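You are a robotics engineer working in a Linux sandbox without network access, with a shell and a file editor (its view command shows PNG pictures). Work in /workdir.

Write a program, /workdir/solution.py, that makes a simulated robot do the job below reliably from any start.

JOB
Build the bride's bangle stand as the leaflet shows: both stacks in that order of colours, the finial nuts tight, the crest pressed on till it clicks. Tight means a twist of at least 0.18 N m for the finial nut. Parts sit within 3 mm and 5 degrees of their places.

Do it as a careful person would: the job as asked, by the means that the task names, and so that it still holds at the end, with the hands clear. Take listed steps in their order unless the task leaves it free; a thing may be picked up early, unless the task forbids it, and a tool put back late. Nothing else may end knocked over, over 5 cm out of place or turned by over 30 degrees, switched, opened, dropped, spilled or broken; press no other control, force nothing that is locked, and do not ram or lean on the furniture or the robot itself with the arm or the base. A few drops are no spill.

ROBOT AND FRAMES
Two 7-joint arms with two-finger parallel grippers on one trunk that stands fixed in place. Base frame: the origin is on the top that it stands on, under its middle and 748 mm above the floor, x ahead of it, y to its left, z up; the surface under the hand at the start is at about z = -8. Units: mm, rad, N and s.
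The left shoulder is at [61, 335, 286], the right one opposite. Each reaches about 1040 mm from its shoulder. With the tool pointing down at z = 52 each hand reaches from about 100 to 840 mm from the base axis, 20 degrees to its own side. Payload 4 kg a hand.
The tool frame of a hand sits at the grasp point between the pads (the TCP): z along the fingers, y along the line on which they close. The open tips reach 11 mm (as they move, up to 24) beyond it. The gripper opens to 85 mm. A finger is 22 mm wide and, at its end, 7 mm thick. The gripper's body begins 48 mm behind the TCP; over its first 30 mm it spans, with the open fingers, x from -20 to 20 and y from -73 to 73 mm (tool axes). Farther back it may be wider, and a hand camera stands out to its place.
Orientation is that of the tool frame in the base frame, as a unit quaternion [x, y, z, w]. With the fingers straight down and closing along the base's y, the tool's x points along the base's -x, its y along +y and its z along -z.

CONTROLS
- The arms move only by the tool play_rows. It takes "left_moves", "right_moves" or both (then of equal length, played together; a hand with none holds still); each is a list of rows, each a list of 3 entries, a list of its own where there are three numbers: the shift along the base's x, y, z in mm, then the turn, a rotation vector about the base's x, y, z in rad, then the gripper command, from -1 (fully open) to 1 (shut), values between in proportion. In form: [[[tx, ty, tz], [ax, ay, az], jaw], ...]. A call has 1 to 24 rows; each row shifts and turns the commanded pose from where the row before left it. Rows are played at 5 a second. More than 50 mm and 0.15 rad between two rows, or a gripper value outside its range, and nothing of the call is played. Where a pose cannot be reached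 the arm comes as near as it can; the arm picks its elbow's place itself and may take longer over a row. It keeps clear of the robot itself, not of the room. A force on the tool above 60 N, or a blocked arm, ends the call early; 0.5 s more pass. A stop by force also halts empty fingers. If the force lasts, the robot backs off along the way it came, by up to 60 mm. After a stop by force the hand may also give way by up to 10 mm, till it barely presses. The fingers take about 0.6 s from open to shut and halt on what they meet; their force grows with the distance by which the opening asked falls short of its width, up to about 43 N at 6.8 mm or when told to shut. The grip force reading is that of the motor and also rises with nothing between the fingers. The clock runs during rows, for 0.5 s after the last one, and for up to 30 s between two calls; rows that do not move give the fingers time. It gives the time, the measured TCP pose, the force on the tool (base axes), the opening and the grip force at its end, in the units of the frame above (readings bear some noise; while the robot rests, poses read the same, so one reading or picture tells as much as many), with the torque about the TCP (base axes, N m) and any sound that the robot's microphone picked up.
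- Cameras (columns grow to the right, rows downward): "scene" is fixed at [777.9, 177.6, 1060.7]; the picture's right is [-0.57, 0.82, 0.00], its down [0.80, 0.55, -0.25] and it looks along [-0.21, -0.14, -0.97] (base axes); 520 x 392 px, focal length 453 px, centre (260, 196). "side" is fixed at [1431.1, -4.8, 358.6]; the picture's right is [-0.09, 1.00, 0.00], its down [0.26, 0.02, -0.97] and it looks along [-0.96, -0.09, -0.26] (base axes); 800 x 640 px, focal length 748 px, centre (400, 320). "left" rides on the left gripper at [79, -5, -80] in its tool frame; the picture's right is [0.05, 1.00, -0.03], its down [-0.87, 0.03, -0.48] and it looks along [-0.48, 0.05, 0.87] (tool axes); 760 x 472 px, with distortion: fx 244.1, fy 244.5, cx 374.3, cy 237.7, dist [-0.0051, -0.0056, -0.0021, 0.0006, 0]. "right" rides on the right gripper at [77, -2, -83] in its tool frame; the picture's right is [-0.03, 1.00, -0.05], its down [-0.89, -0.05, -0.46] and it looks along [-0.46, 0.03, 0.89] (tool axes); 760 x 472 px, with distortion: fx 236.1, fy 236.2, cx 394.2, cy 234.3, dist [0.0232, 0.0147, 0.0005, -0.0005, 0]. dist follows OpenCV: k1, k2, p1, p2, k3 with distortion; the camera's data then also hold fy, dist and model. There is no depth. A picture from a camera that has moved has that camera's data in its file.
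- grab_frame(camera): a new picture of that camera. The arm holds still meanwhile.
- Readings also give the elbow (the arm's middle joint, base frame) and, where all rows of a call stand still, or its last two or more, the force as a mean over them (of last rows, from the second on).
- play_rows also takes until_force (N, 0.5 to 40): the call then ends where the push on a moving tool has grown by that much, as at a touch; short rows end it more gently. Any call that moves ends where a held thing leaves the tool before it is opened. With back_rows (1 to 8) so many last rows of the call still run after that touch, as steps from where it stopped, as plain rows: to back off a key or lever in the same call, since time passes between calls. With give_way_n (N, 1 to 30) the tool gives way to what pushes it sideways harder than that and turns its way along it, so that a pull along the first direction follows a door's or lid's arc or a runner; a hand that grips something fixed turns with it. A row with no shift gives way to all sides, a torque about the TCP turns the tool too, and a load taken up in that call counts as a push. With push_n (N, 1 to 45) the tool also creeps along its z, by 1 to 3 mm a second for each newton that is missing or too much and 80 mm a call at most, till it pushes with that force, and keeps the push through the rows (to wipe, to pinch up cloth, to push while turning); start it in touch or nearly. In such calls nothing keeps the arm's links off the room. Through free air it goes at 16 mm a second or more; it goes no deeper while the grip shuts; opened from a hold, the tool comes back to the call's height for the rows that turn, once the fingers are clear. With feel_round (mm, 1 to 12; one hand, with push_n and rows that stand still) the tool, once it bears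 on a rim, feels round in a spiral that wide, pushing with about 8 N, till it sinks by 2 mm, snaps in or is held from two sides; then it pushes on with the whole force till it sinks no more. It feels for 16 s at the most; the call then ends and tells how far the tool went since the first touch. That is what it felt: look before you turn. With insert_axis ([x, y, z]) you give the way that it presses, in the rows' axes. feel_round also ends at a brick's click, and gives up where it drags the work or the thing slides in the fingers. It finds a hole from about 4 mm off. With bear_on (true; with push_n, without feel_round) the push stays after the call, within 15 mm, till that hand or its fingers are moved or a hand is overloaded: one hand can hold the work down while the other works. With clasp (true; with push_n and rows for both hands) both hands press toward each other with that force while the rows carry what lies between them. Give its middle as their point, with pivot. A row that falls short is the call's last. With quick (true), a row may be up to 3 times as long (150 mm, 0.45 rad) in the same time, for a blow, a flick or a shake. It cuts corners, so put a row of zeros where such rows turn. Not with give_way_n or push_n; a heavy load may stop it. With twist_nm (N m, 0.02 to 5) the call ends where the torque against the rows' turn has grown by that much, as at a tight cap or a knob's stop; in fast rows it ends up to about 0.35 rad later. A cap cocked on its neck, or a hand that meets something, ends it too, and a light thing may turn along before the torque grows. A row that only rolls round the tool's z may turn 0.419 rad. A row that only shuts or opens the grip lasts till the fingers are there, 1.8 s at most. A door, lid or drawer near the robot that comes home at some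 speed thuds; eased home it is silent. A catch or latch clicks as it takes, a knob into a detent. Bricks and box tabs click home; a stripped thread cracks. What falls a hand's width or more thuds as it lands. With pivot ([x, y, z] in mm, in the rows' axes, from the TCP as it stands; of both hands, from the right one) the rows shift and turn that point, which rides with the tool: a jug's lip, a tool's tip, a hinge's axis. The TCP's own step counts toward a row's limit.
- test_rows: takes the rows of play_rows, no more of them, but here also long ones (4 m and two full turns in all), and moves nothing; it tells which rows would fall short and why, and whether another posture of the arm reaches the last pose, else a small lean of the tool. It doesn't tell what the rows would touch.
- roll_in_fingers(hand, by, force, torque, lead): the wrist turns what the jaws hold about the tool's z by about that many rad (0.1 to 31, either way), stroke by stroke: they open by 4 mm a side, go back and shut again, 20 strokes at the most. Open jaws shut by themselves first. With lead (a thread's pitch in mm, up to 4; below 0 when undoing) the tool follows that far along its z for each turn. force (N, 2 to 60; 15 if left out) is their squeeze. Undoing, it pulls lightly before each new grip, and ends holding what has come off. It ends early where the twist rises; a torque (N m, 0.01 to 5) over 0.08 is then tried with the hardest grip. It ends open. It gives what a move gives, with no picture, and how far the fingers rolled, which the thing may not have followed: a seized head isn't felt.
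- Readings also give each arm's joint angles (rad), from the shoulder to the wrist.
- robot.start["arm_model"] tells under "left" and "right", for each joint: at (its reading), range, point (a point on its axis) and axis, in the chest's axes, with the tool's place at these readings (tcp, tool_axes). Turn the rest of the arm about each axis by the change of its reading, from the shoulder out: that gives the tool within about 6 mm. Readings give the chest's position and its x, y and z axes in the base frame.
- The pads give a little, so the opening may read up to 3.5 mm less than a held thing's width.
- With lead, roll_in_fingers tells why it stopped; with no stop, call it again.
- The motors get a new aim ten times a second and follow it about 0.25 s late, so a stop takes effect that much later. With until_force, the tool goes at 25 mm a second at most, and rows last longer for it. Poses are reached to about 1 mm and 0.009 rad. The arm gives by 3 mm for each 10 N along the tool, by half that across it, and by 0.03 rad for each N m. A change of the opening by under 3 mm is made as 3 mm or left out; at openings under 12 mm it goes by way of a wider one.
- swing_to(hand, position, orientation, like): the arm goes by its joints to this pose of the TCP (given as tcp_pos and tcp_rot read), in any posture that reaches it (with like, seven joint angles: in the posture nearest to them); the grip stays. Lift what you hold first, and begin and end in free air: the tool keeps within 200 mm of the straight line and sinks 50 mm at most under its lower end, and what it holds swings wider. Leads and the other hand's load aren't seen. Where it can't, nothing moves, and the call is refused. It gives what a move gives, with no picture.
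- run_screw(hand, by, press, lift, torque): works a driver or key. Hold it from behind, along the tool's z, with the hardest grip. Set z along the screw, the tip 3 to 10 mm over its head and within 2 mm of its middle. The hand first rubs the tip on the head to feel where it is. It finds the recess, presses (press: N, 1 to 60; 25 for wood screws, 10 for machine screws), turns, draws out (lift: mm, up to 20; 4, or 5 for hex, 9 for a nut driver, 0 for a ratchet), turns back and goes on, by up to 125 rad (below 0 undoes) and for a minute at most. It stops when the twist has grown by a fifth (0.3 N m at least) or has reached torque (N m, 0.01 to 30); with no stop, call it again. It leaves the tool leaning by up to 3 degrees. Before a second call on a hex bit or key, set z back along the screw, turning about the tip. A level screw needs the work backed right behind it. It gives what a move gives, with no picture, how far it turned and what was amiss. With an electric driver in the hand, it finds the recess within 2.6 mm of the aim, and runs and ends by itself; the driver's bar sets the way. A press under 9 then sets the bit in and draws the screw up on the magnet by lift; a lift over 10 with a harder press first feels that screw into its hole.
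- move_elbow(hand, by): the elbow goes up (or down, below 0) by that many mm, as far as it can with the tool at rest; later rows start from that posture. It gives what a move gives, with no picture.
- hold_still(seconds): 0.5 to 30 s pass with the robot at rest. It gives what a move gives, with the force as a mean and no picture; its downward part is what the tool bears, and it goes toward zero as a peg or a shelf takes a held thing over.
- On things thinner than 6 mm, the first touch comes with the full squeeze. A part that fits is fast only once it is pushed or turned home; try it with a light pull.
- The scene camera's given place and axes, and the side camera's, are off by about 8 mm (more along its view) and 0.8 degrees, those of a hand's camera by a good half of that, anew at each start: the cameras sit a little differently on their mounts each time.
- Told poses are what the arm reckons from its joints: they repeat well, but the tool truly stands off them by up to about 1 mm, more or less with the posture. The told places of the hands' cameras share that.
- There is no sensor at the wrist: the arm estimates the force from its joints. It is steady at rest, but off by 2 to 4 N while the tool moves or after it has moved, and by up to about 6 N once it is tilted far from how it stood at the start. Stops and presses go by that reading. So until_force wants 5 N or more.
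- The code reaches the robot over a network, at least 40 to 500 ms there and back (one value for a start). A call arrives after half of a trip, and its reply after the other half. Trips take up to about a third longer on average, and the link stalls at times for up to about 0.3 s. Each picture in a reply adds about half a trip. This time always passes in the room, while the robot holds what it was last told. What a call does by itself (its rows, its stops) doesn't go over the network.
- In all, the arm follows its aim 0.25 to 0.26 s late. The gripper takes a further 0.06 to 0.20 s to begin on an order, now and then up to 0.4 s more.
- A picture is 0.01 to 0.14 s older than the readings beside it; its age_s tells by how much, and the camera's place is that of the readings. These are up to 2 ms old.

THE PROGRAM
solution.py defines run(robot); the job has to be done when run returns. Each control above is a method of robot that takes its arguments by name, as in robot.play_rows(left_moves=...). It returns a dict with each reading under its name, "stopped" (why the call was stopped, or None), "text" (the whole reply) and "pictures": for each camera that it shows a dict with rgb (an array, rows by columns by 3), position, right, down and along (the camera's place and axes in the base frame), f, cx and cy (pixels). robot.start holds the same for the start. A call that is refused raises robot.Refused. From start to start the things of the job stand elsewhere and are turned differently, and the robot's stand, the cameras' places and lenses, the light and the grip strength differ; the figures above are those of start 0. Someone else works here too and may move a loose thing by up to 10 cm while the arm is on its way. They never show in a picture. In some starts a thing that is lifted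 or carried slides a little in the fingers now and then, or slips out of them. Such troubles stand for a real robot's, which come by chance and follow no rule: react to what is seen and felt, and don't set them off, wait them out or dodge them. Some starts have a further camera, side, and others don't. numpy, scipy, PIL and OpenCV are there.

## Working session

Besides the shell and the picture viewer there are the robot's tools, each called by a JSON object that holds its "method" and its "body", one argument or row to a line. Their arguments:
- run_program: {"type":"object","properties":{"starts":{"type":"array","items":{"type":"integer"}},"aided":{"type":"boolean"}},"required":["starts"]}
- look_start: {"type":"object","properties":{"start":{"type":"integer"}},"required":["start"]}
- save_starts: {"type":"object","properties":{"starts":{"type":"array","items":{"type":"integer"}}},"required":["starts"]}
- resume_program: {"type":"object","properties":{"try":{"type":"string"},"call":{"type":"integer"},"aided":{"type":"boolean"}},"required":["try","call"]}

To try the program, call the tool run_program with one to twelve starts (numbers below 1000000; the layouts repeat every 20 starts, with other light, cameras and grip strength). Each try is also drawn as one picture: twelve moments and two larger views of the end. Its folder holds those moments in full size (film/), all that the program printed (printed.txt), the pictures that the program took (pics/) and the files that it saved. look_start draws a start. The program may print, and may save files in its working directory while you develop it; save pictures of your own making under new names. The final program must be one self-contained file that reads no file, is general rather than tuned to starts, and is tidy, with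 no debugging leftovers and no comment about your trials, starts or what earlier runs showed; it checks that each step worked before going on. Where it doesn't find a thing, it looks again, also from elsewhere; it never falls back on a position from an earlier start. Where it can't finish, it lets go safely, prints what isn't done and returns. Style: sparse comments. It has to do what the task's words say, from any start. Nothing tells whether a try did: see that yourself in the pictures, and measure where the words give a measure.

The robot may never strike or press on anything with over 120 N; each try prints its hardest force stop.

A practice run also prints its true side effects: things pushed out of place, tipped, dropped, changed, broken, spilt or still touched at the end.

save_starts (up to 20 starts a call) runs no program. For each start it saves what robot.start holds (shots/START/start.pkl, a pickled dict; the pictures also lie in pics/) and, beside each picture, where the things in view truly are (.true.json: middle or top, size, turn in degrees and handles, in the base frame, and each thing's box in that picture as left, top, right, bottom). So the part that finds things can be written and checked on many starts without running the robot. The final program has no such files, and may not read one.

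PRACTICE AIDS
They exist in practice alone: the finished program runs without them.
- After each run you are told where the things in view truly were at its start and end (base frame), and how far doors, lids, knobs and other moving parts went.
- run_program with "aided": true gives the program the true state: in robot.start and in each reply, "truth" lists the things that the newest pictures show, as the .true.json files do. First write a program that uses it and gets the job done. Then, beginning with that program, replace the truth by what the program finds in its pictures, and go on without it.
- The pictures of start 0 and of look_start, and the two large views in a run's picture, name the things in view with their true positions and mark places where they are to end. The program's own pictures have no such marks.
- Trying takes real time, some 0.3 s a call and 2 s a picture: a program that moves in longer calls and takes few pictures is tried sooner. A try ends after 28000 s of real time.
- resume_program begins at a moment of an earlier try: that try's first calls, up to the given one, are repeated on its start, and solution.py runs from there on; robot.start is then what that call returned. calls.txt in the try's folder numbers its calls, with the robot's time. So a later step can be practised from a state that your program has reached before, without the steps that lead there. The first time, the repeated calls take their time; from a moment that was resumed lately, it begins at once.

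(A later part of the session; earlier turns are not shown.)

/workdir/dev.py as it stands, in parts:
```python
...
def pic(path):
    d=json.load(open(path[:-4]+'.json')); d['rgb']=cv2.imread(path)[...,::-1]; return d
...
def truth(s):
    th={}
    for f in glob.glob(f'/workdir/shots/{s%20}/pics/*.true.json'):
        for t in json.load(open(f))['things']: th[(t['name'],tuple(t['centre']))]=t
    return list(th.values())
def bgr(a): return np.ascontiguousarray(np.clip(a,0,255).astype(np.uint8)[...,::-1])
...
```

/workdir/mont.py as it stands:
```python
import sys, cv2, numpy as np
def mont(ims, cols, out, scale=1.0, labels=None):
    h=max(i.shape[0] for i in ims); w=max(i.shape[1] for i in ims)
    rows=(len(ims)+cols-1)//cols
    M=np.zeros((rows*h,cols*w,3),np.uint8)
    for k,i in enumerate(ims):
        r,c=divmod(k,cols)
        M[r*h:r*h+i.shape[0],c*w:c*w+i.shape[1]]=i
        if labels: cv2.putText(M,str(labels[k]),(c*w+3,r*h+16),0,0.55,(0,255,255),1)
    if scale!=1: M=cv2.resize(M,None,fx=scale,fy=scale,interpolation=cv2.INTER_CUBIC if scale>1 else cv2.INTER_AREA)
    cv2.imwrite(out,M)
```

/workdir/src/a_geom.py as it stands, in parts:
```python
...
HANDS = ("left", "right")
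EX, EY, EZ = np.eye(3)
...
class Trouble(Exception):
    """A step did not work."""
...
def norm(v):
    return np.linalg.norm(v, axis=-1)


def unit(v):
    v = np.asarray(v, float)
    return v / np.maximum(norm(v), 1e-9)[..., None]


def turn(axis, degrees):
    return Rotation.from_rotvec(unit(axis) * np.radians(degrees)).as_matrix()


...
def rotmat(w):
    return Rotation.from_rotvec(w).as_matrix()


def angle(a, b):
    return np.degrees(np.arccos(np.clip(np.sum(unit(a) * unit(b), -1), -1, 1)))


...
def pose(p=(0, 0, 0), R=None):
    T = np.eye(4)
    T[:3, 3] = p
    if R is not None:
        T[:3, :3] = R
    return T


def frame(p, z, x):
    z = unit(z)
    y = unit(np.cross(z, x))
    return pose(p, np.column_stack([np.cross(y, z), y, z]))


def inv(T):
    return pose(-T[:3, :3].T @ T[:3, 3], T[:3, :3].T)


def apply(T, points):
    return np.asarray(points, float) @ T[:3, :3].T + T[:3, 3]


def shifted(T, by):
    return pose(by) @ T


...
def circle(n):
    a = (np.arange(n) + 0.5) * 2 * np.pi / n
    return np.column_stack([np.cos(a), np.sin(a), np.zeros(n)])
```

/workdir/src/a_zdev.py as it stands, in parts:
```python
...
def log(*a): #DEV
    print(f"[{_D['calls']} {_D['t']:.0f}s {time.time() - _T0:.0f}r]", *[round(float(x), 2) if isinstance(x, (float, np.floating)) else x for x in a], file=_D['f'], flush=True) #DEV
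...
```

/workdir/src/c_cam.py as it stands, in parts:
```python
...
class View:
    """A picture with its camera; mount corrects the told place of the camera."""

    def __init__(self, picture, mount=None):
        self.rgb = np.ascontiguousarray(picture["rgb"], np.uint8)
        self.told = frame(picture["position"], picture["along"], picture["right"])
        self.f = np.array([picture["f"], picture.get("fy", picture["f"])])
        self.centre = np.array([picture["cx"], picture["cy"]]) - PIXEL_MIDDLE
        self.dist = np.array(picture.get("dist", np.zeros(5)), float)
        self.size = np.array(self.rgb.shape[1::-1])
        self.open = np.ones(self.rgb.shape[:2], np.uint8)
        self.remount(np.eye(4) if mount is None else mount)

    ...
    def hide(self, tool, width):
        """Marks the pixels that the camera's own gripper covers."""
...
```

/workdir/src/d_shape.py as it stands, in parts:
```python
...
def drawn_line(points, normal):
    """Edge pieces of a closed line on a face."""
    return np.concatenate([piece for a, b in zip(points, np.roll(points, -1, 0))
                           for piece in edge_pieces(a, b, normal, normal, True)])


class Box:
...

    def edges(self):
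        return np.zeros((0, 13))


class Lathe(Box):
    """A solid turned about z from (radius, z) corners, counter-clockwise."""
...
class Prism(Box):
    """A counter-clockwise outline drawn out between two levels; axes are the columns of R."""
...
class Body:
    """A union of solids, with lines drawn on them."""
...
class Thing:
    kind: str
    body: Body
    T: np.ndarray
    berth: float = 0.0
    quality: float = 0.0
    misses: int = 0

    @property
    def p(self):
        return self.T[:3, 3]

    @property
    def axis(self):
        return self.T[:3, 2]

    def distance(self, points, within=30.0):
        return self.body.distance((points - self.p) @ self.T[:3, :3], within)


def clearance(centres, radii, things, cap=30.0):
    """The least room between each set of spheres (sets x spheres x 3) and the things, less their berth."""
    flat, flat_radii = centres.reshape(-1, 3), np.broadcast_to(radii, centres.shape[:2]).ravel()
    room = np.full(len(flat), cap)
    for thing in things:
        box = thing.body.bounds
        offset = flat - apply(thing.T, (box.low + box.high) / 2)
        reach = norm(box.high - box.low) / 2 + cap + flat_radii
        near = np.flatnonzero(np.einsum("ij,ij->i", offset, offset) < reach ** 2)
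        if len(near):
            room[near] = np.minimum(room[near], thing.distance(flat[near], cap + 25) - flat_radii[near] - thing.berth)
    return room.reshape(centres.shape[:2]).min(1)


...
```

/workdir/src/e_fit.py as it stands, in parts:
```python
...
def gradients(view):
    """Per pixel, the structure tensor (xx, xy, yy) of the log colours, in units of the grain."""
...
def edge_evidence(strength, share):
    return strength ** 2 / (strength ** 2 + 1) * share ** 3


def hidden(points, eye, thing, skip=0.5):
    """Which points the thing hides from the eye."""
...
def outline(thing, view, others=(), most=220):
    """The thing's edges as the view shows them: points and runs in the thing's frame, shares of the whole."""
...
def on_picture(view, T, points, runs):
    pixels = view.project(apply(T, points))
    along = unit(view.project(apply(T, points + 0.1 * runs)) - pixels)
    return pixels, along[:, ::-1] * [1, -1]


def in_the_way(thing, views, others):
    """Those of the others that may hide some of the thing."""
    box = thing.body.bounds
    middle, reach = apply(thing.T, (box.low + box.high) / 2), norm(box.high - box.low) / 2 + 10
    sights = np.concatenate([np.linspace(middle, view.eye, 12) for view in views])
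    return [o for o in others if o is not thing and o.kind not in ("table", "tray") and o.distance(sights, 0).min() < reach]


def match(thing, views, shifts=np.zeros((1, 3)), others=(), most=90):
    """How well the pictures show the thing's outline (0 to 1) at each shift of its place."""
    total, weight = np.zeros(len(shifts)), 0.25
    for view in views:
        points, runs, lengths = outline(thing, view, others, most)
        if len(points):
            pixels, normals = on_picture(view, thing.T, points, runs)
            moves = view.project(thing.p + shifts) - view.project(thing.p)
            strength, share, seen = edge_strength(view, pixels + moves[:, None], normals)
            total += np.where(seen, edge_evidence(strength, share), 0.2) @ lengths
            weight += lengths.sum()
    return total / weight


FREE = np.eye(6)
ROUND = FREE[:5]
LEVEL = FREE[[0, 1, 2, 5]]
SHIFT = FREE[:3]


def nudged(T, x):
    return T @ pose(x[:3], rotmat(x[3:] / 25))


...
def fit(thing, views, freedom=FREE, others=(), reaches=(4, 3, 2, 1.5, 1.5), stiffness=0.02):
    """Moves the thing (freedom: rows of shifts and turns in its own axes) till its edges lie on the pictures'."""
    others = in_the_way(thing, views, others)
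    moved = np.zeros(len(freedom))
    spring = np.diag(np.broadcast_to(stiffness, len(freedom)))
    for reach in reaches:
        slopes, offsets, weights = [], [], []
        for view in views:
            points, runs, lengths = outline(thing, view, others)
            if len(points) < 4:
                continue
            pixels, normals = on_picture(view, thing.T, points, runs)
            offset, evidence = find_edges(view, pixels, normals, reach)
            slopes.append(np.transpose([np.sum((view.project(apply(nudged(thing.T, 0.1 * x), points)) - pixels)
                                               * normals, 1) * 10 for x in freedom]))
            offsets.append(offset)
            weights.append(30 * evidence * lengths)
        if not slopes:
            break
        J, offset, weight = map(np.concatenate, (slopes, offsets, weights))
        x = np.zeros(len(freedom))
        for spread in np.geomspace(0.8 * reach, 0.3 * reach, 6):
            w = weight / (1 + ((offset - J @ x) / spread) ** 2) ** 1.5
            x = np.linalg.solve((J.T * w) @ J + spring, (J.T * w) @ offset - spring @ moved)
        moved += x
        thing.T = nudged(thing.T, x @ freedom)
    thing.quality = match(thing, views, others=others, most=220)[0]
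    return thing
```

View /workdir/v/a.png

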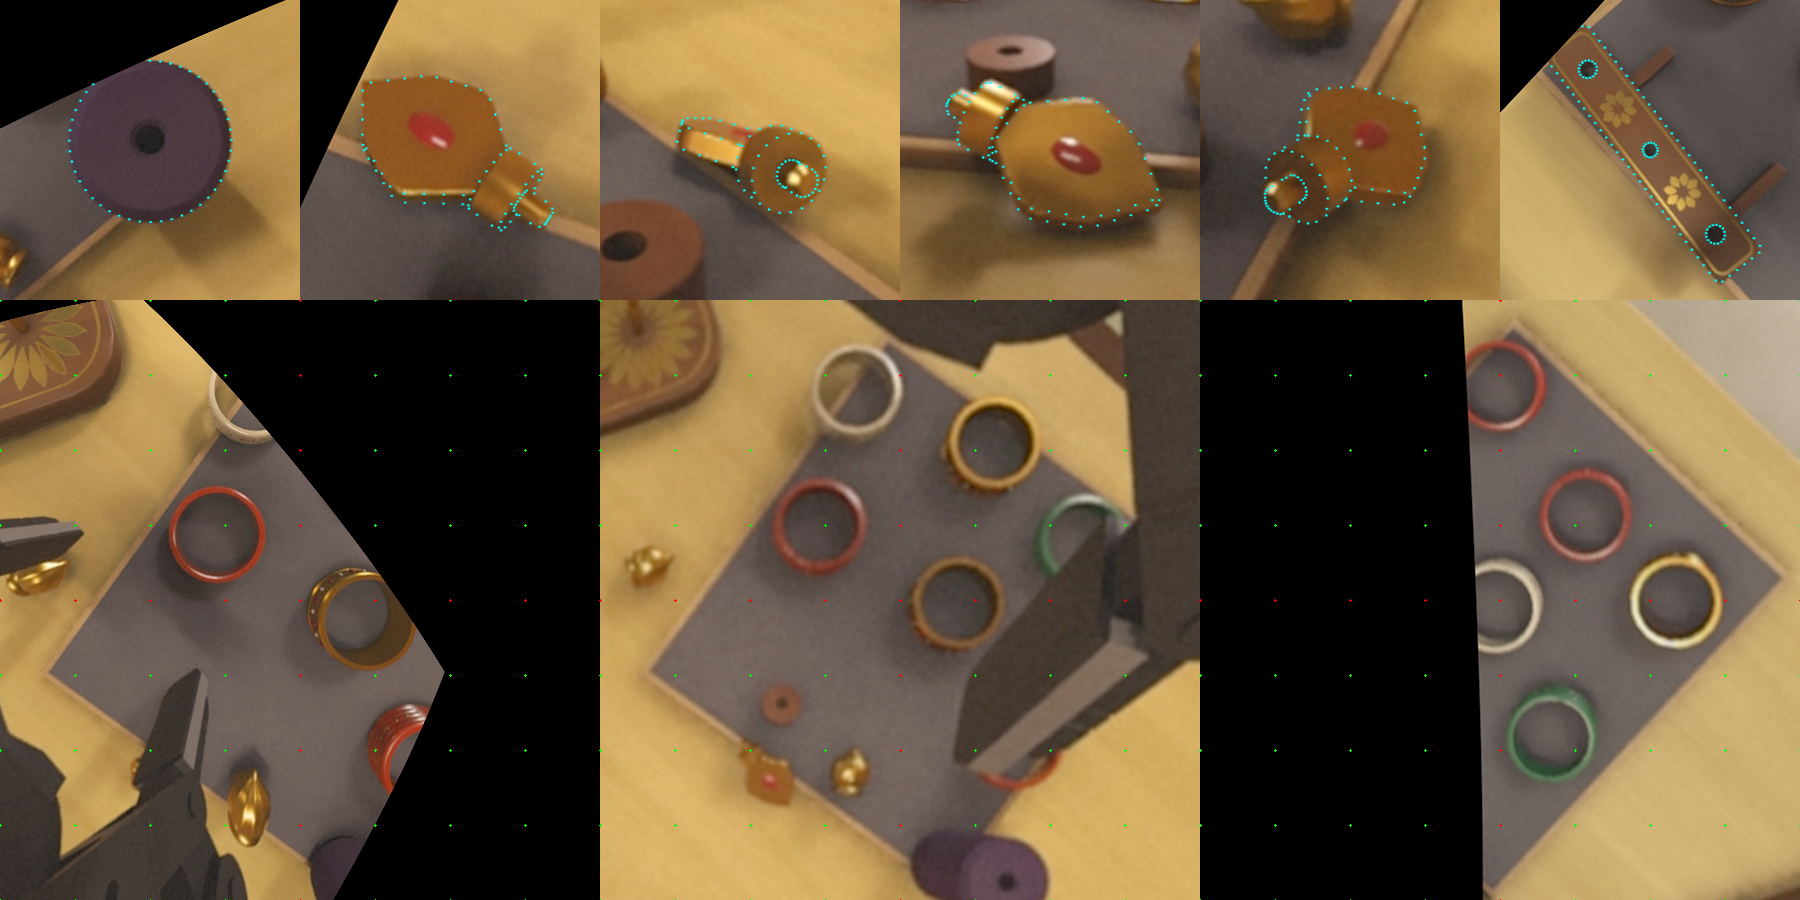

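```bash
cd /workdir; cat > src/d_zparts.py <<'E'
# ---------------------------------------------------------------- the kit, at unit size (mm)

COLOURS = ("gold", "red", "white", "green")
RING_HEIGHT = {"gold": 16.8, "red": 13.8, "white": 13.2, "green": 13.2}
RING_RADIUS, ROLL_RADIUS, ROLL_LENGTH = 28.7, 23.6, 94.2
PLATE_TOP, POST_OFFSET, POST_TOP = 19.6, 50.5, 132.6
BAR_HALF = np.array([69.5, 13.1, 4.7])
NUT_RADIUS, NUT_BELLY = 12.3, 14.0
PIN_LENGTH, COLLAR_RADIUS, COLLAR_HEIGHT, CREST_HEIGHT = 8.4, 8.3, 8.4, 47.5
TRAY_HEIGHT = 8.0
LEAFLET_HALF, LEAFLET_SLOPE, LEAFLET_MIDDLE = np.array([210.0, 150.0]), 60.0, 135.0
LEAFLET_ICONS = [(28, 110), (109, 110), (190, 110), (-132, 22), (-52, 22), (28, 22)]


def rectangle(x, y, corner=0.0):
    a = np.linspace(0, np.pi / 2, 7 if corner else 1)
    quarter = np.column_stack([x - corner + corner * np.cos(a), y - corner + corner * np.sin(a)])
    return np.vstack([quarter, quarter[::-1] * [-1, 1], -quarter, quarter[::-1] * [1, -1]])


def rosette(centre, petals, root, widest, half_width, tip):
    petal = np.array([(root, 0, 0), (widest, -half_width, 0), (tip, 0, 0), (widest, half_width, 0)])
    return [petal @ turn(EZ, 360 * i / petals) + centre for i in range(petals)]


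def make_kit(s):
    """The parts' bodies at size s."""
    def lathe(profile, steps, x=0.0):
        return Lathe(s * np.array(profile), (s * x, 0, 0), steps)

    def tube(inner, outer, height, bevel_r, bevel_z):
        h = height / 2
        return lathe([(inner, -h), (outer - bevel_r, -h), (outer, bevel_z - h), (outer, h - bevel_z),
                      (outer - bevel_r, h), (inner, h)], 48)

    def drawn(lines, normal=EZ):
        return [drawn_line(s * line, normal) for line in lines]

    kit = {colour: Body(tube(25.1, RING_RADIUS, height, 0.8, 0.8)) for colour, height in RING_HEIGHT.items()}
    kit["roll"] = Body(tube(4.6, ROLL_RADIUS, ROLL_LENGTH, 5.0, 4.0))
    posts = (-POST_OFFSET, POST_OFFSET)
    post = [(0, PLATE_TOP), (3.65, PLATE_TOP), (3.65, POST_TOP - 1), (2.7, POST_TOP), (0, POST_TOP)]
    kit["post"] = Body(lathe(post, 16))
    kit["base"] = Body(Prism(s * rectangle(102, 48.5, 39), s * 5, s * (PLATE_TOP - 1)),
                       *[lathe(post, 16, x) for x in posts],
                       lines=drawn([p for x in posts for p in rosette((x, 0, PLATE_TOP), 16, 10.5, 27.5, 5.2, 39)]))
    x, y, z = BAR_HALF
    holes = [circle(16) * r + (at, 0, z) for at, r in ((-POST_OFFSET, 4.5), (0, 3.6), (POST_OFFSET, 4.5))]
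    flowers = [p for at in posts for p in rosette((at / 2, 0, z), 8, 2.4, 6.4, 2.2, 9.6)]
    kit["bar"] = Body(Prism(s * rectangle(x, y), -s * z, s * z), lines=drawn(holes * 2 + flowers))
    kit["nut"] = Body(lathe([(0, 10), (3.6, 10), (3.6, 0), (10.4, 0), (10.4, 2.8), (8.5, 4.8), (NUT_RADIUS, 9),
                             (NUT_RADIUS, 18.8), (0, 31.8)], 24))
    leaf = np.array([(6.5, COLLAR_HEIGHT), (17.0, 22.5), (12.1, 36.3), (0, CREST_HEIGHT)])
    jewel = [line for side in (-1, 1) for line in
             drawn([circle(14)[:, [0, 2, 1]] * (3.5, 0, 6) + (0, 2.9 * side, 27.5)], side * EY)]
    kit["crest"] = Body(lathe([(0, -PIN_LENGTH), (1.6, -PIN_LENGTH), (2.9, 1.6 - PIN_LENGTH), (2.9, 0), (COLLAR_RADIUS, 0),
                               (COLLAR_RADIUS, COLLAR_HEIGHT), (0, COLLAR_HEIGHT)], 20),
                        Prism(s * np.vstack([leaf, leaf[-2::-1] * [-1, 1]]), -2.5 * s, 2.5 * s, turn(EX, 90)), lines=jewel)
    kit["holder"] = Body(lathe([(3.4, 0), (12.3, 0), (12.3, 9.4), (3.4, 9.4)], 24))
    kit["rest"] = Body(Prism(s * rectangle(24, 3.5), 0, 8))
    return kit


def make_leaflet(foot, facing):
    """The sheet on its easel, and the easel's foot; foot is the middle of the sheet's line on the table."""
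    ground = frame(foot, EZ, np.cross(EZ, facing))
    T = ground @ pose(R=turn(EX, LEAFLET_SLOPE)) @ pose((0, LEAFLET_MIDDLE / np.sin(np.radians(LEAFLET_SLOPE)), 0))
    return Thing("leaflet", Body(Prism(rectangle(*LEAFLET_HALF), -1.5, 0)), T, berth=3.0)


def make_easel(leaflet, table):
    ground = frame(np.append(leaflet.p[:2], table), EZ, leaflet.T[:3, 0])
    strut = Prism([(-75, 0), (85, 0), (45, 200)], -175, 175, np.array([EY, EZ, EX]).T)
    return Thing("easel", Body(Box((-212, -80, 0), (212, 110, 6)), strut), ground, berth=2.0)


def make_fixtures(shoulders):
    """The camera mast and the arms' feet."""
    mast = Body(Lathe([(0, -20), (55, -20), (55, 10), (49, 10), (49, 90), (0, 90)]), Box((-45, -30, 75), (85, 30, 130)),
                Prism([(-35, 100), (22, 100), (-150, 900), (-215, 900)], -20, 20, turn(EX, 90)))
    foot = Body(Box((-62, -62, -20), (62, 62, 6)), Lathe([(0, 0), (48, 0), (48, 200), (58, 250), (58, 345), (0, 345)]))
    return [Thing("robot", mast, pose(), 6.0)] + [Thing("robot", foot, pose((*at[:2], 0)), 8.0) for at in shoulders]


E
python3 - <<'E'
p='/workdir/src/e_fit.py'; s=open(p).read()
s=s.replace('''FREE = np.eye(6)
ROUND = FREE[:5]
LEVEL = FREE[[0, 1, 2, 5]]
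SHIFT = FREE[:3]
''','''SIZED = np.eye(7)
FREE, ROUND, SHIFT, LEVEL = SIZED[:6], SIZED[:5], SIZED[:3], SIZED[[0, 1, 2, 5]]
''').replace("rotmat(x[3:] / 25)","rotmat(x[3:6] / 25)")
s=s.replace('''            pixels, normals = on_picture(view, thing.T, points, runs)
            offset, evidence''','''            points = points * growth
            pixels, normals = on_picture(view, thing.T, points, runs)
            offset, evidence''').replace('''            slopes.append(np.transpose([np.sum((view.project(apply(nudged(thing.T, 0.1 * x), points)) - pixels)
                                               * normals, 1) * 10 for x in freedom]))''','''            tried = np.array([apply(nudged(thing.T, x), points * (1 + x[6] / 50)) for x in 0.1 * freedom])
            slopes.append(10 * np.sum((view.project(tried) - pixels) * normals, -1).T)''')
s=s.replace("    moved = np.zeros(len(freedom))\n","    moved, growth = np.zeros(len(freedom)), 1.0\n").replace('''        thing.T = nudged(thing.T, x @ freedom)
''','''        thing.T = nudged(thing.T, x @ freedom)
        growth = 1 + (moved @ freedom)[6] / 50
''').replace('''most=220)[0]
    return thing
''','''most=220)[0]
    return growth
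''').replace('''"""Moves the thing (freedom: rows of shifts and turns in its own axes) till its edges lie on the pictures'."""''','''"""Moves the thing till its edges lie on the pictures'. Returns the factor by which it should grow.

    Each row of freedom is a way it may move: shift and turn in its own axes, and growth.
    """''')
open(p,'w').write(s)
p='/workdir/src/d_shape.py'; s=open(p).read()
s=s.replace('''    def distance(self, points, within=30.0):''','''    @property
    def middle(self):
        return apply(self.T, (self.body.bounds.low + self.body.bounds.high) / 2)

    @property
    def reach(self):
        return norm(self.body.bounds.high - self.body.bounds.low) / 2

    def distance(self, points, within=30.0):''').replace('''        box = thing.body.bounds
        offset = flat - apply(thing.T, (box.low + box.high) / 2)
        reach = norm(box.high - box.low) / 2 + cap + flat_radii
        near = np.flatnonzero(np.einsum("ij,ij->i", offset, offset) < reach ** 2)''','''        offset = flat - thing.middle
        near = np.flatnonzero(np.einsum("ij,ij->i", offset, offset) < (thing.reach + cap + flat_radii) ** 2)''')
open(p,'w').write(s)
p='/workdir/src/e_fit.py'; s=open(p).read()
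s=s.replace('''    box = thing.body.bounds
    middle, reach = apply(thing.T, (box.low + box.high) / 2), norm(box.high - box.low) / 2 + 10
    sights = np.concatenate([np.linspace(middle, view.eye, 12) for view in views])
    return [o for o in others if o is not thing and o.kind not in ("table", "tray") and o.distance(sights, 0).min() < reach]''','''    sights = np.concatenate([np.linspace(thing.middle, view.eye, 16) for view in views])
    return [other for other in others if other is not thing and other.kind not in ("table", "tray", "rest")
            and other.distance(sights, 0).min() < 0.75 * thing.reach + 5]''')
open(p,'w').write(s)
E
cat > src/f_scene.py <<'E'
# ---------------------------------------------------------------- finding things

class Plan:
    """Several views merged into one from straight above, sharp at one level."""

    def __init__(self, views, level, low, high, step, tall=()):
        self.low, self.step, self.level = np.array(low, float), step, level
        self.eye = np.array([450.0, 0.0, 1e5])
        x, y = np.meshgrid(np.arange(low[0], high[0], 4 * step), np.arange(low[1], high[1], 4 * step))
        coarse = np.stack([x + 1.5 * step, y + 1.5 * step, np.full_like(x, level)], -1)
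        total, weight = 0.0, 1e-12
        for view in views:
            clear = view.open.copy()
            for thing in tall:
                for solid in thing.body.solids:
                    corners = apply(thing.T, solid.corners())
                    if np.all((corners - view.eye) @ view.T[:3, 2] > 5):
                        cv2.fillConvexPoly(clear, cv2.convexHull(view.project(corners).astype(np.int32)), 0)
            fade = np.minimum(cv2.distanceTransform(np.pad(clear[1:-1, 1:-1], 1), cv2.DIST_L2, 3) / 25, 1) ** 3
            distance = norm(coarse - view.eye)
            worth = ((view.eye[2] - level) / distance) ** 10 * (300 / distance) ** 3
            maps = cv2.resize(np.dstack([view.project(coarse), worth]).astype(np.float32), None, fx=4, fy=4)
            colours, seen = view.sample(maps[..., :2], np.dstack([np.log(view.rgb + np.float32(10)), fade]))
            share = (colours[..., 3] * seen * maps[..., 2])[..., None]
            total, weight = total + share * (colours[..., :3] - view.cast), weight + share
        self.rgb = np.clip(np.exp(total / weight) - 10, 0, 255).astype(np.float32)
        self.open = cv2.erode((weight[..., 0] > 1e-5).astype(np.uint8), np.ones((5, 5)))
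        self.evidence = None

    def project(self, points):
        return (np.asarray(points)[..., :2] - self.low) / self.step

    def sample(self, pixels, image=None):
        return None, np.ones(pixels.shape[:2], bool)

    def place(self, pixels):
        return np.asarray(pixels) * self.step + self.low

    def footprint(self, things, margin):
        mask = np.zeros(self.open.shape, np.uint8)
        for thing in things:
            for solid in thing.body.solids:
                hull = cv2.convexHull(np.round(self.project(apply(thing.T, solid.corners()))).astype(np.int32))
                if thing.kind not in COLOURS:
                    cv2.fillConvexPoly(mask, hull, 1)
                cv2.polylines(mask, [hull], True, 1, max(1, round(2 * margin / self.step)))
        return mask > 0

    def sweep(self, body, turns, taken, count, least):
        """The poses, best first, at which the outline of the body shows."""
        if self.evidence is None:
            t = gradients(self)
            self.evidence = []
            for nx, ny, _ in circle(16)[:8] @ turn(EZ, 11.25):
                across = np.maximum(t @ np.float32([nx * nx, 2 * nx * ny, ny * ny]), 0)
                evidence = edge_evidence(np.sqrt(across), across / (t[..., 0] + t[..., 2] + 1e-6)) * self.open
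                self.evidence.append(np.pad(cv2.GaussianBlur(evidence, (0, 0), 0.7), 130))
        rows, columns = self.open.shape
        best, which = np.zeros((rows, columns), np.float32), np.zeros((rows, columns), int)
        middle = (body.bounds.low + body.bounds.high) / 2
        for k, R in enumerate(turns):
            thing = Thing("", body, pose(np.append(self.low, 0) - R @ middle, R))
            points, runs, lengths = outline(thing, self, most=int(np.clip(1.5 * thing.reach, 36, 140)))
            pixels, normals = on_picture(self, thing.T, points, runs)
            bins = np.round(np.arctan2(normals[:, 1], normals[:, 0]) * 8 / np.pi).astype(int) % 8
            score = np.zeros_like(best)
            for (u, v), b, length in zip(np.round(pixels).astype(int) + 130, bins, lengths):
                cv2.scaleAdd(self.evidence[b][v:v + rows, u:u + columns], float(length), score, score)
            which[score > best] = k
            np.maximum(best, score, best)
        best[taken] = 0
        poses = []
        while len(poses) < count and best.max() > least:
            v, u = np.unravel_index(best.argmax(), best.shape)
            R = turns[which[v, u]]
            poses.append(pose(np.append(self.place((u, v)), self.level) - R @ middle, R))
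            cv2.circle(best, (int(u), int(v)), round(15 / self.step), 0, -1)
        return poses


def hues(rgb, cast=0.0):
    """Log ratios of red to green and of green to blue, and log brightness."""
    c = np.log(np.asarray(rgb, np.float32) + 10) - cast
    return np.stack([c[..., 0] - c[..., 1], c[..., 1] - c[..., 2], c[..., 1]], -1)


def is_velvet(h):
    return (h[..., 1] < -0.14) & (h[..., 0] - h[..., 1] > 0.3)


def surface_hues(thing, views, others=()):
    """Hues of points spread over the thing's visible faces."""
    edges, found = thing.body.edges, [np.zeros((0, 3))]
    edges = edges[::len(edges) // 400 + 1]
    for view in views:
        sight = unit(apply(inv(thing.T), view.eye) - edges[:, :3])
        points = edges[np.sum((edges[:, 6:9] + edges[:, 9:12]) * sight, 1) > 0.3]
        points = apply(thing.T, points[:, :3] - 0.6 * (points[:, 6:9] + points[:, 9:12]))
        for other in in_the_way(thing, [view], others):
            points = points[~hidden(points, view.eye, other, 3.0)]
        if len(points):
            colours, seen = view.sample(view.project(points)[None])
            found.append(hues(colours[seen], view.cast))
    return np.concatenate(found)


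def colour_name(h):
    """The bangle colour that most of the hues speak for, and their share."""
    warm, yellow = h[:, 0], h[:, 1]
    red = (warm > 0.4) & (warm > yellow + 0.1)
    green = (warm < -0.15) & (yellow > 0.05)
    gold = (yellow > 0.42) & (warm > 0.12) & ~red
    white = ~(red | green | gold) & (h[:, 2] > 4.5)
    shares = np.sum([gold, red, 0.7 * white, green], 1) / max(len(h), 1)
    return COLOURS[shares.argmax()], shares.max()


def best_views(point, views, count, tall=()):
    """The nearest views that show the point, from unlike directions."""
    around = point + np.vstack([12 * circle(6), np.zeros(3)])
    worth = {}
    for view in views:
        shown = view.sample(view.project(around)[None])[1][0]
        for thing in tall if shown.any() else ():
            shown &= ~hidden(around, view.eye, thing, 3.0)
        if shown.sum() >= 3:
            worth[view] = shown.mean() ** 2 / norm(view.eye - point) ** 2
    chosen = []
    while worth and len(chosen) < count:
        view = max(worth, key=worth.get)
        if len(chosen) > 1 and norm(view.eye - point) > 1.9 * norm(chosen[0].eye - point):
            break
        chosen.append(view)
        worth = {v: w * min(1, 0.3 + angle(v.eye - point, view.eye - point) / 25) for v, w in worth.items() if v is not view}
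    return chosen


def grid(*axes):
    return np.array(list(itertools.product(*axes)), float)


def span(half, step):
    return np.arange(-(half // step), half // step + 1) * step


def search(thing, views, turns, shifts, others=()):
    """Puts the thing where it matches best, of all turns about its middle and all shifts."""
    others = in_the_way(thing, views, others)
    start, middle, best = thing.T, thing.middle, (-1.0, None)
    for R in turns:
        thing.T = pose(middle) @ pose(R=R) @ pose(-middle) @ start
        scores = match(thing, views, shifts, others, most=60)
        if scores.max() > best[0]:
            best = scores.max(), shifted(thing.T, shifts[scores.argmax()])
    thing.quality, thing.T = best


def yaws(step, end=360, first=np.eye(3)):
    return [turn(EZ, a) @ first for a in np.arange(0, end, step)]


UPRIGHT = [np.eye(3)]
LYING = turn(EX, 90)
LOOSE = COLOURS + ("roll", "bar", "nut", "crest")
WANTED = {"roll": 2, "ring": 12, "bar": 1, "crest": 1, "holder": 1, "nut": 2, "rest": 2}
FREEDOM = {"bar": FREE, "crest": FREE, "holder": SHIFT, "rest": LEVEL, "base": LEVEL}
LEAST_QUALITY = {"ring": 0.36, "roll": 0.4, "bar": 0.3, "crest": 0.3, "holder": 0.35, "nut": 0.33, "rest": 0.4, "base": 0.25}


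def family(kind):
    return "ring" if kind in COLOURS else kind


class Scene:
    """What is known of the table and the things on it."""

    def __init__(self, shoulders):
        self.table = Thing("table", Body(Box((-2000, -2000, -200), (2000, 2000, 0))), pose((0, 0, -5)))
        self.things = [self.table] + make_fixtures(shoulders)
        self.base = self.leaflet = None
        self.fitted = []
        self.resize(1.02)

    @property
    def level(self):
        return self.table.p[2]

    def resize(self, size):
        self.size, self.kit = size, make_kit(size)
        for thing in self.things:
            thing.body = self.kit.get(thing.kind, thing.body)

    def of(self, *kinds):
        return [thing for thing in self.things if thing.kind in kinds or family(thing.kind) in kinds]

    def loose(self, *kinds):
        return [thing for thing in self.of(*kinds) if thing not in self.fitted]

    def screens(self):
        return self.of("leaflet", "robot", "roll")

    def views_of(self, thing, views, count=4):
        return best_views(thing.middle, views, count, [t for t in self.screens() if t is not thing])

    def ground(self, point):
        """Height of the table, tray or base plate under the point."""
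        for thing, height in [(self.base, PLATE_TOP * self.size)] + [(tray, TRAY_HEIGHT) for tray in self.of("tray")]:
            if thing and thing.distance(np.array([[point[0], point[1], self.level + 0.6 * height]]))[0] < 0:
                return self.level + height
        return self.level

    def find_leaflet(self, views, points):
        points = points[(points[:, 2] > 25) & (points[:, 2] < 275) & (norm(points[:, :2] - [300, 0]) < 600)]
        normals = np.array([R[:, 2] for R in yaws(0.5, first=turn(EY, LEAFLET_SLOPE))])
        votes = np.array([np.histogram(points @ n, np.arange(-900, 901, 2))[0] for n in normals], float)
        votes = ndimage.gaussian_filter(votes, 1.0)
        k, offset = np.unravel_index(votes.argmax(), votes.shape)
        normal, points = normals[k], points[abs(points @ normals[k] - (2 * offset - 899)) < 4]
        if len(points) < 12:
            raise Trouble("the leaflet is not in sight")
        sheet = frame(np.median(points, 0), normal, np.cross(EZ, normal))
        leaflet = make_leaflet(sheet[:3, 3] - sheet[:3, 1] * (sheet[2, 3] - self.level) / sheet[2, 1], normal)
        views = [view for view in views if unit(view.eye - leaflet.p) @ normal > 0.35]
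        shifts = grid(span(210, 1.5), span(9, 1.5), [0])
        inside = np.mean(abs(apply(inv(sheet), points)[:, 0] - shifts[:, :1]) < LEAFLET_HALF[0], 1)
        shifts = shifts @ sheet[:3, :3].T
        scores = [match(Thing("", leaflet.body, shifted(leaflet.T, part.mean(0))), views, part - part.mean(0))
                  for part in np.array_split(shifts, 60)]
        leaflet.T = shifted(leaflet.T, shifts[np.argmax(np.concatenate(scores) + inside)])
        fit(leaflet, views, stiffness=[0.02, 0.02, 1, 300, 100, 300])
        self.leaflet = leaflet
        self.things += [leaflet, make_easel(leaflet, self.level)]

    def felt(self, plan):
        h = cv2.GaussianBlur(hues(plan.rgb), (0, 0), 1.0)
        free = (plan.open > 0) & ~plan.footprint(self.of("leaflet", "easel", "robot"), 15)
        dull = free & (abs(h[..., 0]) < 0.3) & (abs(h[..., 1]) < 0.25) & (h[..., 2] < np.median(h[..., 2][free]) - 0.25)
        return h, ndimage.binary_opening(dull, iterations=2)

    def find_base(self, views, plan):
        taken = plan.footprint(self.of("leaflet", "easel", "robot"), 30)
        found = [Thing("base", self.kit["base"], T, berth=1.0) for T in plan.sweep(self.kit["base"], yaws(3, 180), taken, 3, 0.1)]
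        for base in found:
            base.T[2, 3] = self.level
            search(base, self.views_of(base, views, 6), [turn(EZ, a) for a in span(3, 1)],
                   grid(span(5, 1.25), span(5, 1.25), span(9, 3)))
        if not found:
            raise Trouble("the stand's base is not in sight")
        self.base = max(found, key=lambda base: base.quality)
        self.things.append(self.base)
        self.measure_base(self.views_of(self.base, views, 8))

    def measure_base(self, views):
        """Takes the kit's size and the table's height from the base."""
        for _ in range(3):
            self.resize(self.size * fit(self.base, views, SIZED[[0, 1, 2, 5, 6]], self.things))
        self.table.T = pose(self.base.p * EZ)
        for thing in self.of("tray", "easel"):
            thing.T[2, 3] = self.level

    def find_trays(self, views, plan):
        labels, count = ndimage.label(ndimage.binary_closing(self.felt(plan)[1], iterations=5))
        for k in np.argsort(-np.bincount(labels.ravel())[1:])[:5] + 1:
            pixels = np.argwhere(labels == k)[:, ::-1].astype(np.float32)
            middle, sides, degrees = cv2.minAreaRect(pixels)
            half = np.array(sides) * plan.step / 2
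            log("tray?", plan.place(middle), half, len(pixels) / np.prod(sides)) #DEV
            if 95 < half.min() and half.max() < 175 and len(pixels) > 0.55 * np.prod(sides):
                T = pose(np.append(plan.place(middle), self.level), turn(EZ, degrees))
                self.things.append(Thing("tray", Body(Prism(rectangle(*half + 4), 0, TRAY_HEIGHT)), T))

    def roll_guesses(self, views, low, high):
        cells = np.stack(np.meshgrid(np.arange(low[0], high[0], 9.0), np.arange(low[1], high[1], 9.0),
                                     self.level + np.arange(8, 125, 9.0), indexing="ij"), -1)
        votes, count = 0.0, 0.0
        for view in views:
            velvet = is_velvet(hues(cv2.blur(view.rgb, (3, 3)), view.cast)).astype(np.float32)
            velvet, seen = view.sample(view.project(cells.reshape(len(cells), -1, 3)), velvet)
            weight = seen / norm(cells.reshape(len(cells), -1, 3) - view.eye) ** 4
            votes, count = votes + np.stack([velvet * weight, velvet * seen]), count + weight
        solid = ((votes[0] > 0.62 * count) & (votes[1] > 1.5)).reshape(cells.shape[:3])
        for roll in self.of("roll"):
            solid[solid] = roll.distance(cells[solid]) > 10
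        labels, _ = ndimage.label(solid)
        sizes = np.bincount(labels.ravel())[1:]
        for k in np.argsort(-sizes)[:4]:
            if sizes[k] > 30:
                yield pose(cells[labels == k + 1].mean(0))

    def examine(self, kind, T, views):
        """Fits a thing of the kind near a guessed pose; None if the pictures do not bear it out."""
        thing = Thing(kind, self.kit["red" if kind == "ring" else kind], T)
        views = self.views_of(thing, views)
        if len(views) < 2:
            return None
        step = max(0.8, norm(views[0].eye - thing.p) / 300)
        near = grid(span(3.5, step), span(3.5, step), span(9, 2 * step))
        if kind == "roll":
            turns = UPRIGHT + [R for tilt in (45, 67, 90) for R in yaws(15, 180 if tilt == 90 else 360, turn(EX, tilt))]
            search(thing, views[:3], turns, grid(span(9, 3), span(9, 3), span(16, 4)))
            search(thing, views, [rotmat(thing.T[:3, :3] @ w) for w in grid(span(0.15, 0.075), span(0.15, 0.075), [0])], near)
        elif kind in ("nut", "crest"):
            tips = span(0.25, 0.25) if abs(thing.axis[2]) < 0.5 else [0]
            turns = [rotmat(thing.T[:3, :3] @ w) for w in grid(tips, [0], tips if kind == "crest" else [0])]
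            search(thing, views, yaws(20 if kind == "nut" else 180) if len(tips) > 1 else UPRIGHT, near)
            search(thing, views, turns, near)
        else:
            search(thing, views, UPRIGHT, near, self.things)
        fit(thing, views, FREEDOM.get(kind, ROUND), self.things, (3, 2.5, 2, 1.5, 1.5))
        if kind == "ring":
            thing.kind = colour_name(surface_hues(thing, views, self.things))[0]
            thing.body = self.kit[thing.kind]
            fit(thing, views, ROUND, self.things, (2, 1.5))
        return thing if self.plausible(thing, views) else None

    def plausible(self, thing, views):
        kind = family(thing.kind)
        h = surface_hues(thing, views, self.things)
        skin = apply(thing.T, thing.body.skin)
        foot = skin[:, 2].min() - self.level
        log("  seen", thing.kind, thing.middle, thing.axis, "q", thing.quality, "foot", foot, np.median(h, 0) if len(h) else 0, colour_name(h)[1], len(views)) #DEV
        if thing.quality < LEAST_QUALITY[kind] or len(h) < 10 or not -6 < foot < 28:
            return False
        solid = [other for other in self.things if other is not thing and other.kind not in ("table", "tray", "rest")]
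        inner = thing.middle + (skin - thing.middle) * (1.0 if kind == "ring" else 0.6)
        if np.mean(clearance(inner[:, None], 0.0, solid, 5.0) < (0.5 if kind == "ring" else 0)) > 0.2:
            return False
        warm, yellow, _ = np.median(h, 0)
        if kind == "ring":
            name, share = colour_name(h)
            return name == thing.kind and share > 0.25
        if kind == "roll":
            return is_velvet(h).mean() > 0.5
        if kind in ("nut", "crest"):
            return yellow > 0.4 and yellow > warm
        return warm > 0.15 and yellow < warm + (0.3 if kind == "bar" else 0.1)

    def scan(self, views, kinds, low=(-20, -720), high=(960, 720), step=1.5):
        """Looks for the things of the kinds that are not yet accounted for."""
        plans = {}
        for kind in WANTED:
            missing = WANTED[kind] - len(self.of(kind))
            if kind not in kinds or missing <= 0:
                continue
            guesses = self.roll_guesses(views, low, high) if kind == "roll" else []
            for height, turns in RESTING.get(kind, ()):
                if height not in plans:
                    plans[height] = Plan(views, self.level + height, low, high, step, self.screens())
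                taken = plans[height].footprint([t for t in self.things if t.kind not in ("table", "tray", "rest")], 3)
                guesses += plans[height].sweep(self.kit["red" if kind == "ring" else kind], turns, taken, missing + 2, 0.2)
            found = [thing for thing in (self.examine(kind, T, views) for T in guesses) if thing]
            for thing in sorted(found, key=lambda thing: -thing.quality):
                if len(self.of(kind)) < WANTED[kind] and all(norm(thing.middle - t.middle) > 12 for t in self.of(kind)):
                    self.things.append(thing)
        return plans


RESTING = {"ring": [(19, UPRIGHT)], "bar": [(25, yaws(3, 180))], "crest": [(13, yaws(12, first=turn(EX, 97)))],
           "holder": [(13, UPRIGHT)], "nut": [(19, yaws(20, first=LYING)), (19, UPRIGHT)], "rest": [(13, yaws(10, 180))]}


E
python3 - <<'E'
p='/workdir/src/d_shape.py'; s=open(p).read()
s=s.replace('''    def edges(self):
        return np.zeros((0, 13))
''','''    def corners(self):
        return np.array(list(itertools.product(*zip(self.low, self.high))))

    def edges(self):
        return np.zeros((0, 13))
''').replace('''    def edges(self):
        here = circle''','''    def corners(self):
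        return np.concatenate([self.at + r * circle(24) + z * EZ for r, z in self.profile])

    def edges(self):
        here = circle''').replace('''    def edges(self):
        low, high = self.rims''','''    def corners(self):
        return np.concatenate(self.rims)

    def edges(self):
        low, high = self.rims''')
open(p,'w').write(s)
p='/workdir/src/c_cam.py'; s=open(p).read()
s=s.replace("def __init__(self, picture, mount=None):\n","def __init__(self, picture, mount=None, cast=0.0):\n        self.cast = cast\n")
open(p,'w').write(s)
E
cat >> dev.py <<'E'
def draw_plan(plan,things):
    im=bgr(255*(plan.rgb/255)**.8)
    for t in things:
        if t.kind=='table': continue
        for so in t.body.solids: cv2.polylines(im,[cv2.convexHull(np.round(plan.project(apply(t.T,so.corners()))*8).astype(np.int32))],True,(255,255,0),1,cv2.LINE_AA,3)
        if t.kind not in('robot','tray','easel','rest'): cv2.putText(im,t.kind[:2] if t.kind in COLOURS else t.kind,tuple((plan.project(t.middle)+([-8,4] if t.kind in COLOURS else [8,-8])).astype(int).tolist()),0,.4,(255,255,255),1)
    return im
E
cat > t10.py <<'E'
from dev import *
M=pickle.load(open('v/M3.pkl','rb')); out=[]
for s in (0,4,12,17):
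    V=[]; lg=[l for l in pickle.load(open(f'runs/003_start{s}/log.pkl','rb')) if 't' in l]; lg=[start(s)]+lg
    for h in HANDS:
        for f,l in zip(sorted(glob.glob(f'runs/003_start{s}/pics/*_{h}.png'))[:10],lg):
            v=View(pic(f),M[s,h][0]); v.hand=h; v.hide(pose(l[h+'_tcp_pos'],Rotation.from_quat(l[h+'_tcp_rot']).as_matrix()),85)
            if all(norm(v.eye-w.eye)>20 for w in V): V.append(v)
    S=Scene([(60,330),(60,-330)]); t0=time.time()
    S.find_leaflet(V,np.vstack([M[s,h][1] for h in HANDS])); log('leaf',S.leaflet.p,S.leaflet.quality)
    for h in HANDS:
        vs=[v for v in V if v.hand==h]; P=Plan(vs,3,(-20,-720),(960,720),4,S.screens()); hh,m=S.felt(P)
        c=np.median(np.log(P.rgb[m]+10),0); log(h,c,m.sum())
        for v in vs: v.cast=np.float32(c-[4.45,4.45,4.53])
    P=Plan(V,S.level+18,(-20,-720),(960,720),2,S.screens())
    S.find_base(V,P); log('base',S.base.p,S.size,S.base.quality,[t for t in truth(s) if 'base' in t['name']][0]['centre'])
    S.find_trays(V,Plan(V,S.level+8,(-20,-720),(960,720),2,S.screens()))
    _D['f']=None if s==int(sys.argv[1]) else open(os.devnull,'w')
    pl=S.scan(V,WANTED); _D['f']=None; log('time',time.time()-t0,{k:len(S.of(k)) for k in WANTED})
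    out.append(draw_plan(pl[19],S.things)[80:800,20:620])
mont(out,3,'v/a.png')
E
python3 t10.py 0 | cut -c1-150
```

```text
[0 0s 1r] leaf [ 229.96 -195.37  128.37] 0.82
[0 0s 1r] left [4.48 4.35 4.27] 9088
[0 0s 1r] right [4.47 4.3  4.21] 6057
[0 0s 4r] base [458.56 -45.94  -8.78] 1.0 0.49 [459.0, -46.0, 59.0]
[0 0s 4r] tray? [505.75 531.24] [165.76 532.6 ] 0.24
[0 0s 4r] tray? [ 731.81 -243.75] [141.26 190.63] 0.66
[0 0s 4r] tray? [235.17 164.13] [187.16 128.37] 0.73
[0 0s 4r] tray? [ 857.66 -550.78] [99.98 97.84] 0.58
[0 0s 4r] tray? [866.23 433.38] [ 68.29 134.71] 0.16Traceback (most recent call last):
  File "/workdir/t10.py", line 18, in <module>
    _D['f']=None if s==int(sys.argv[1]) else open(os.devnull,'w')
    ^^
NameError: name '_D' is not defined
```

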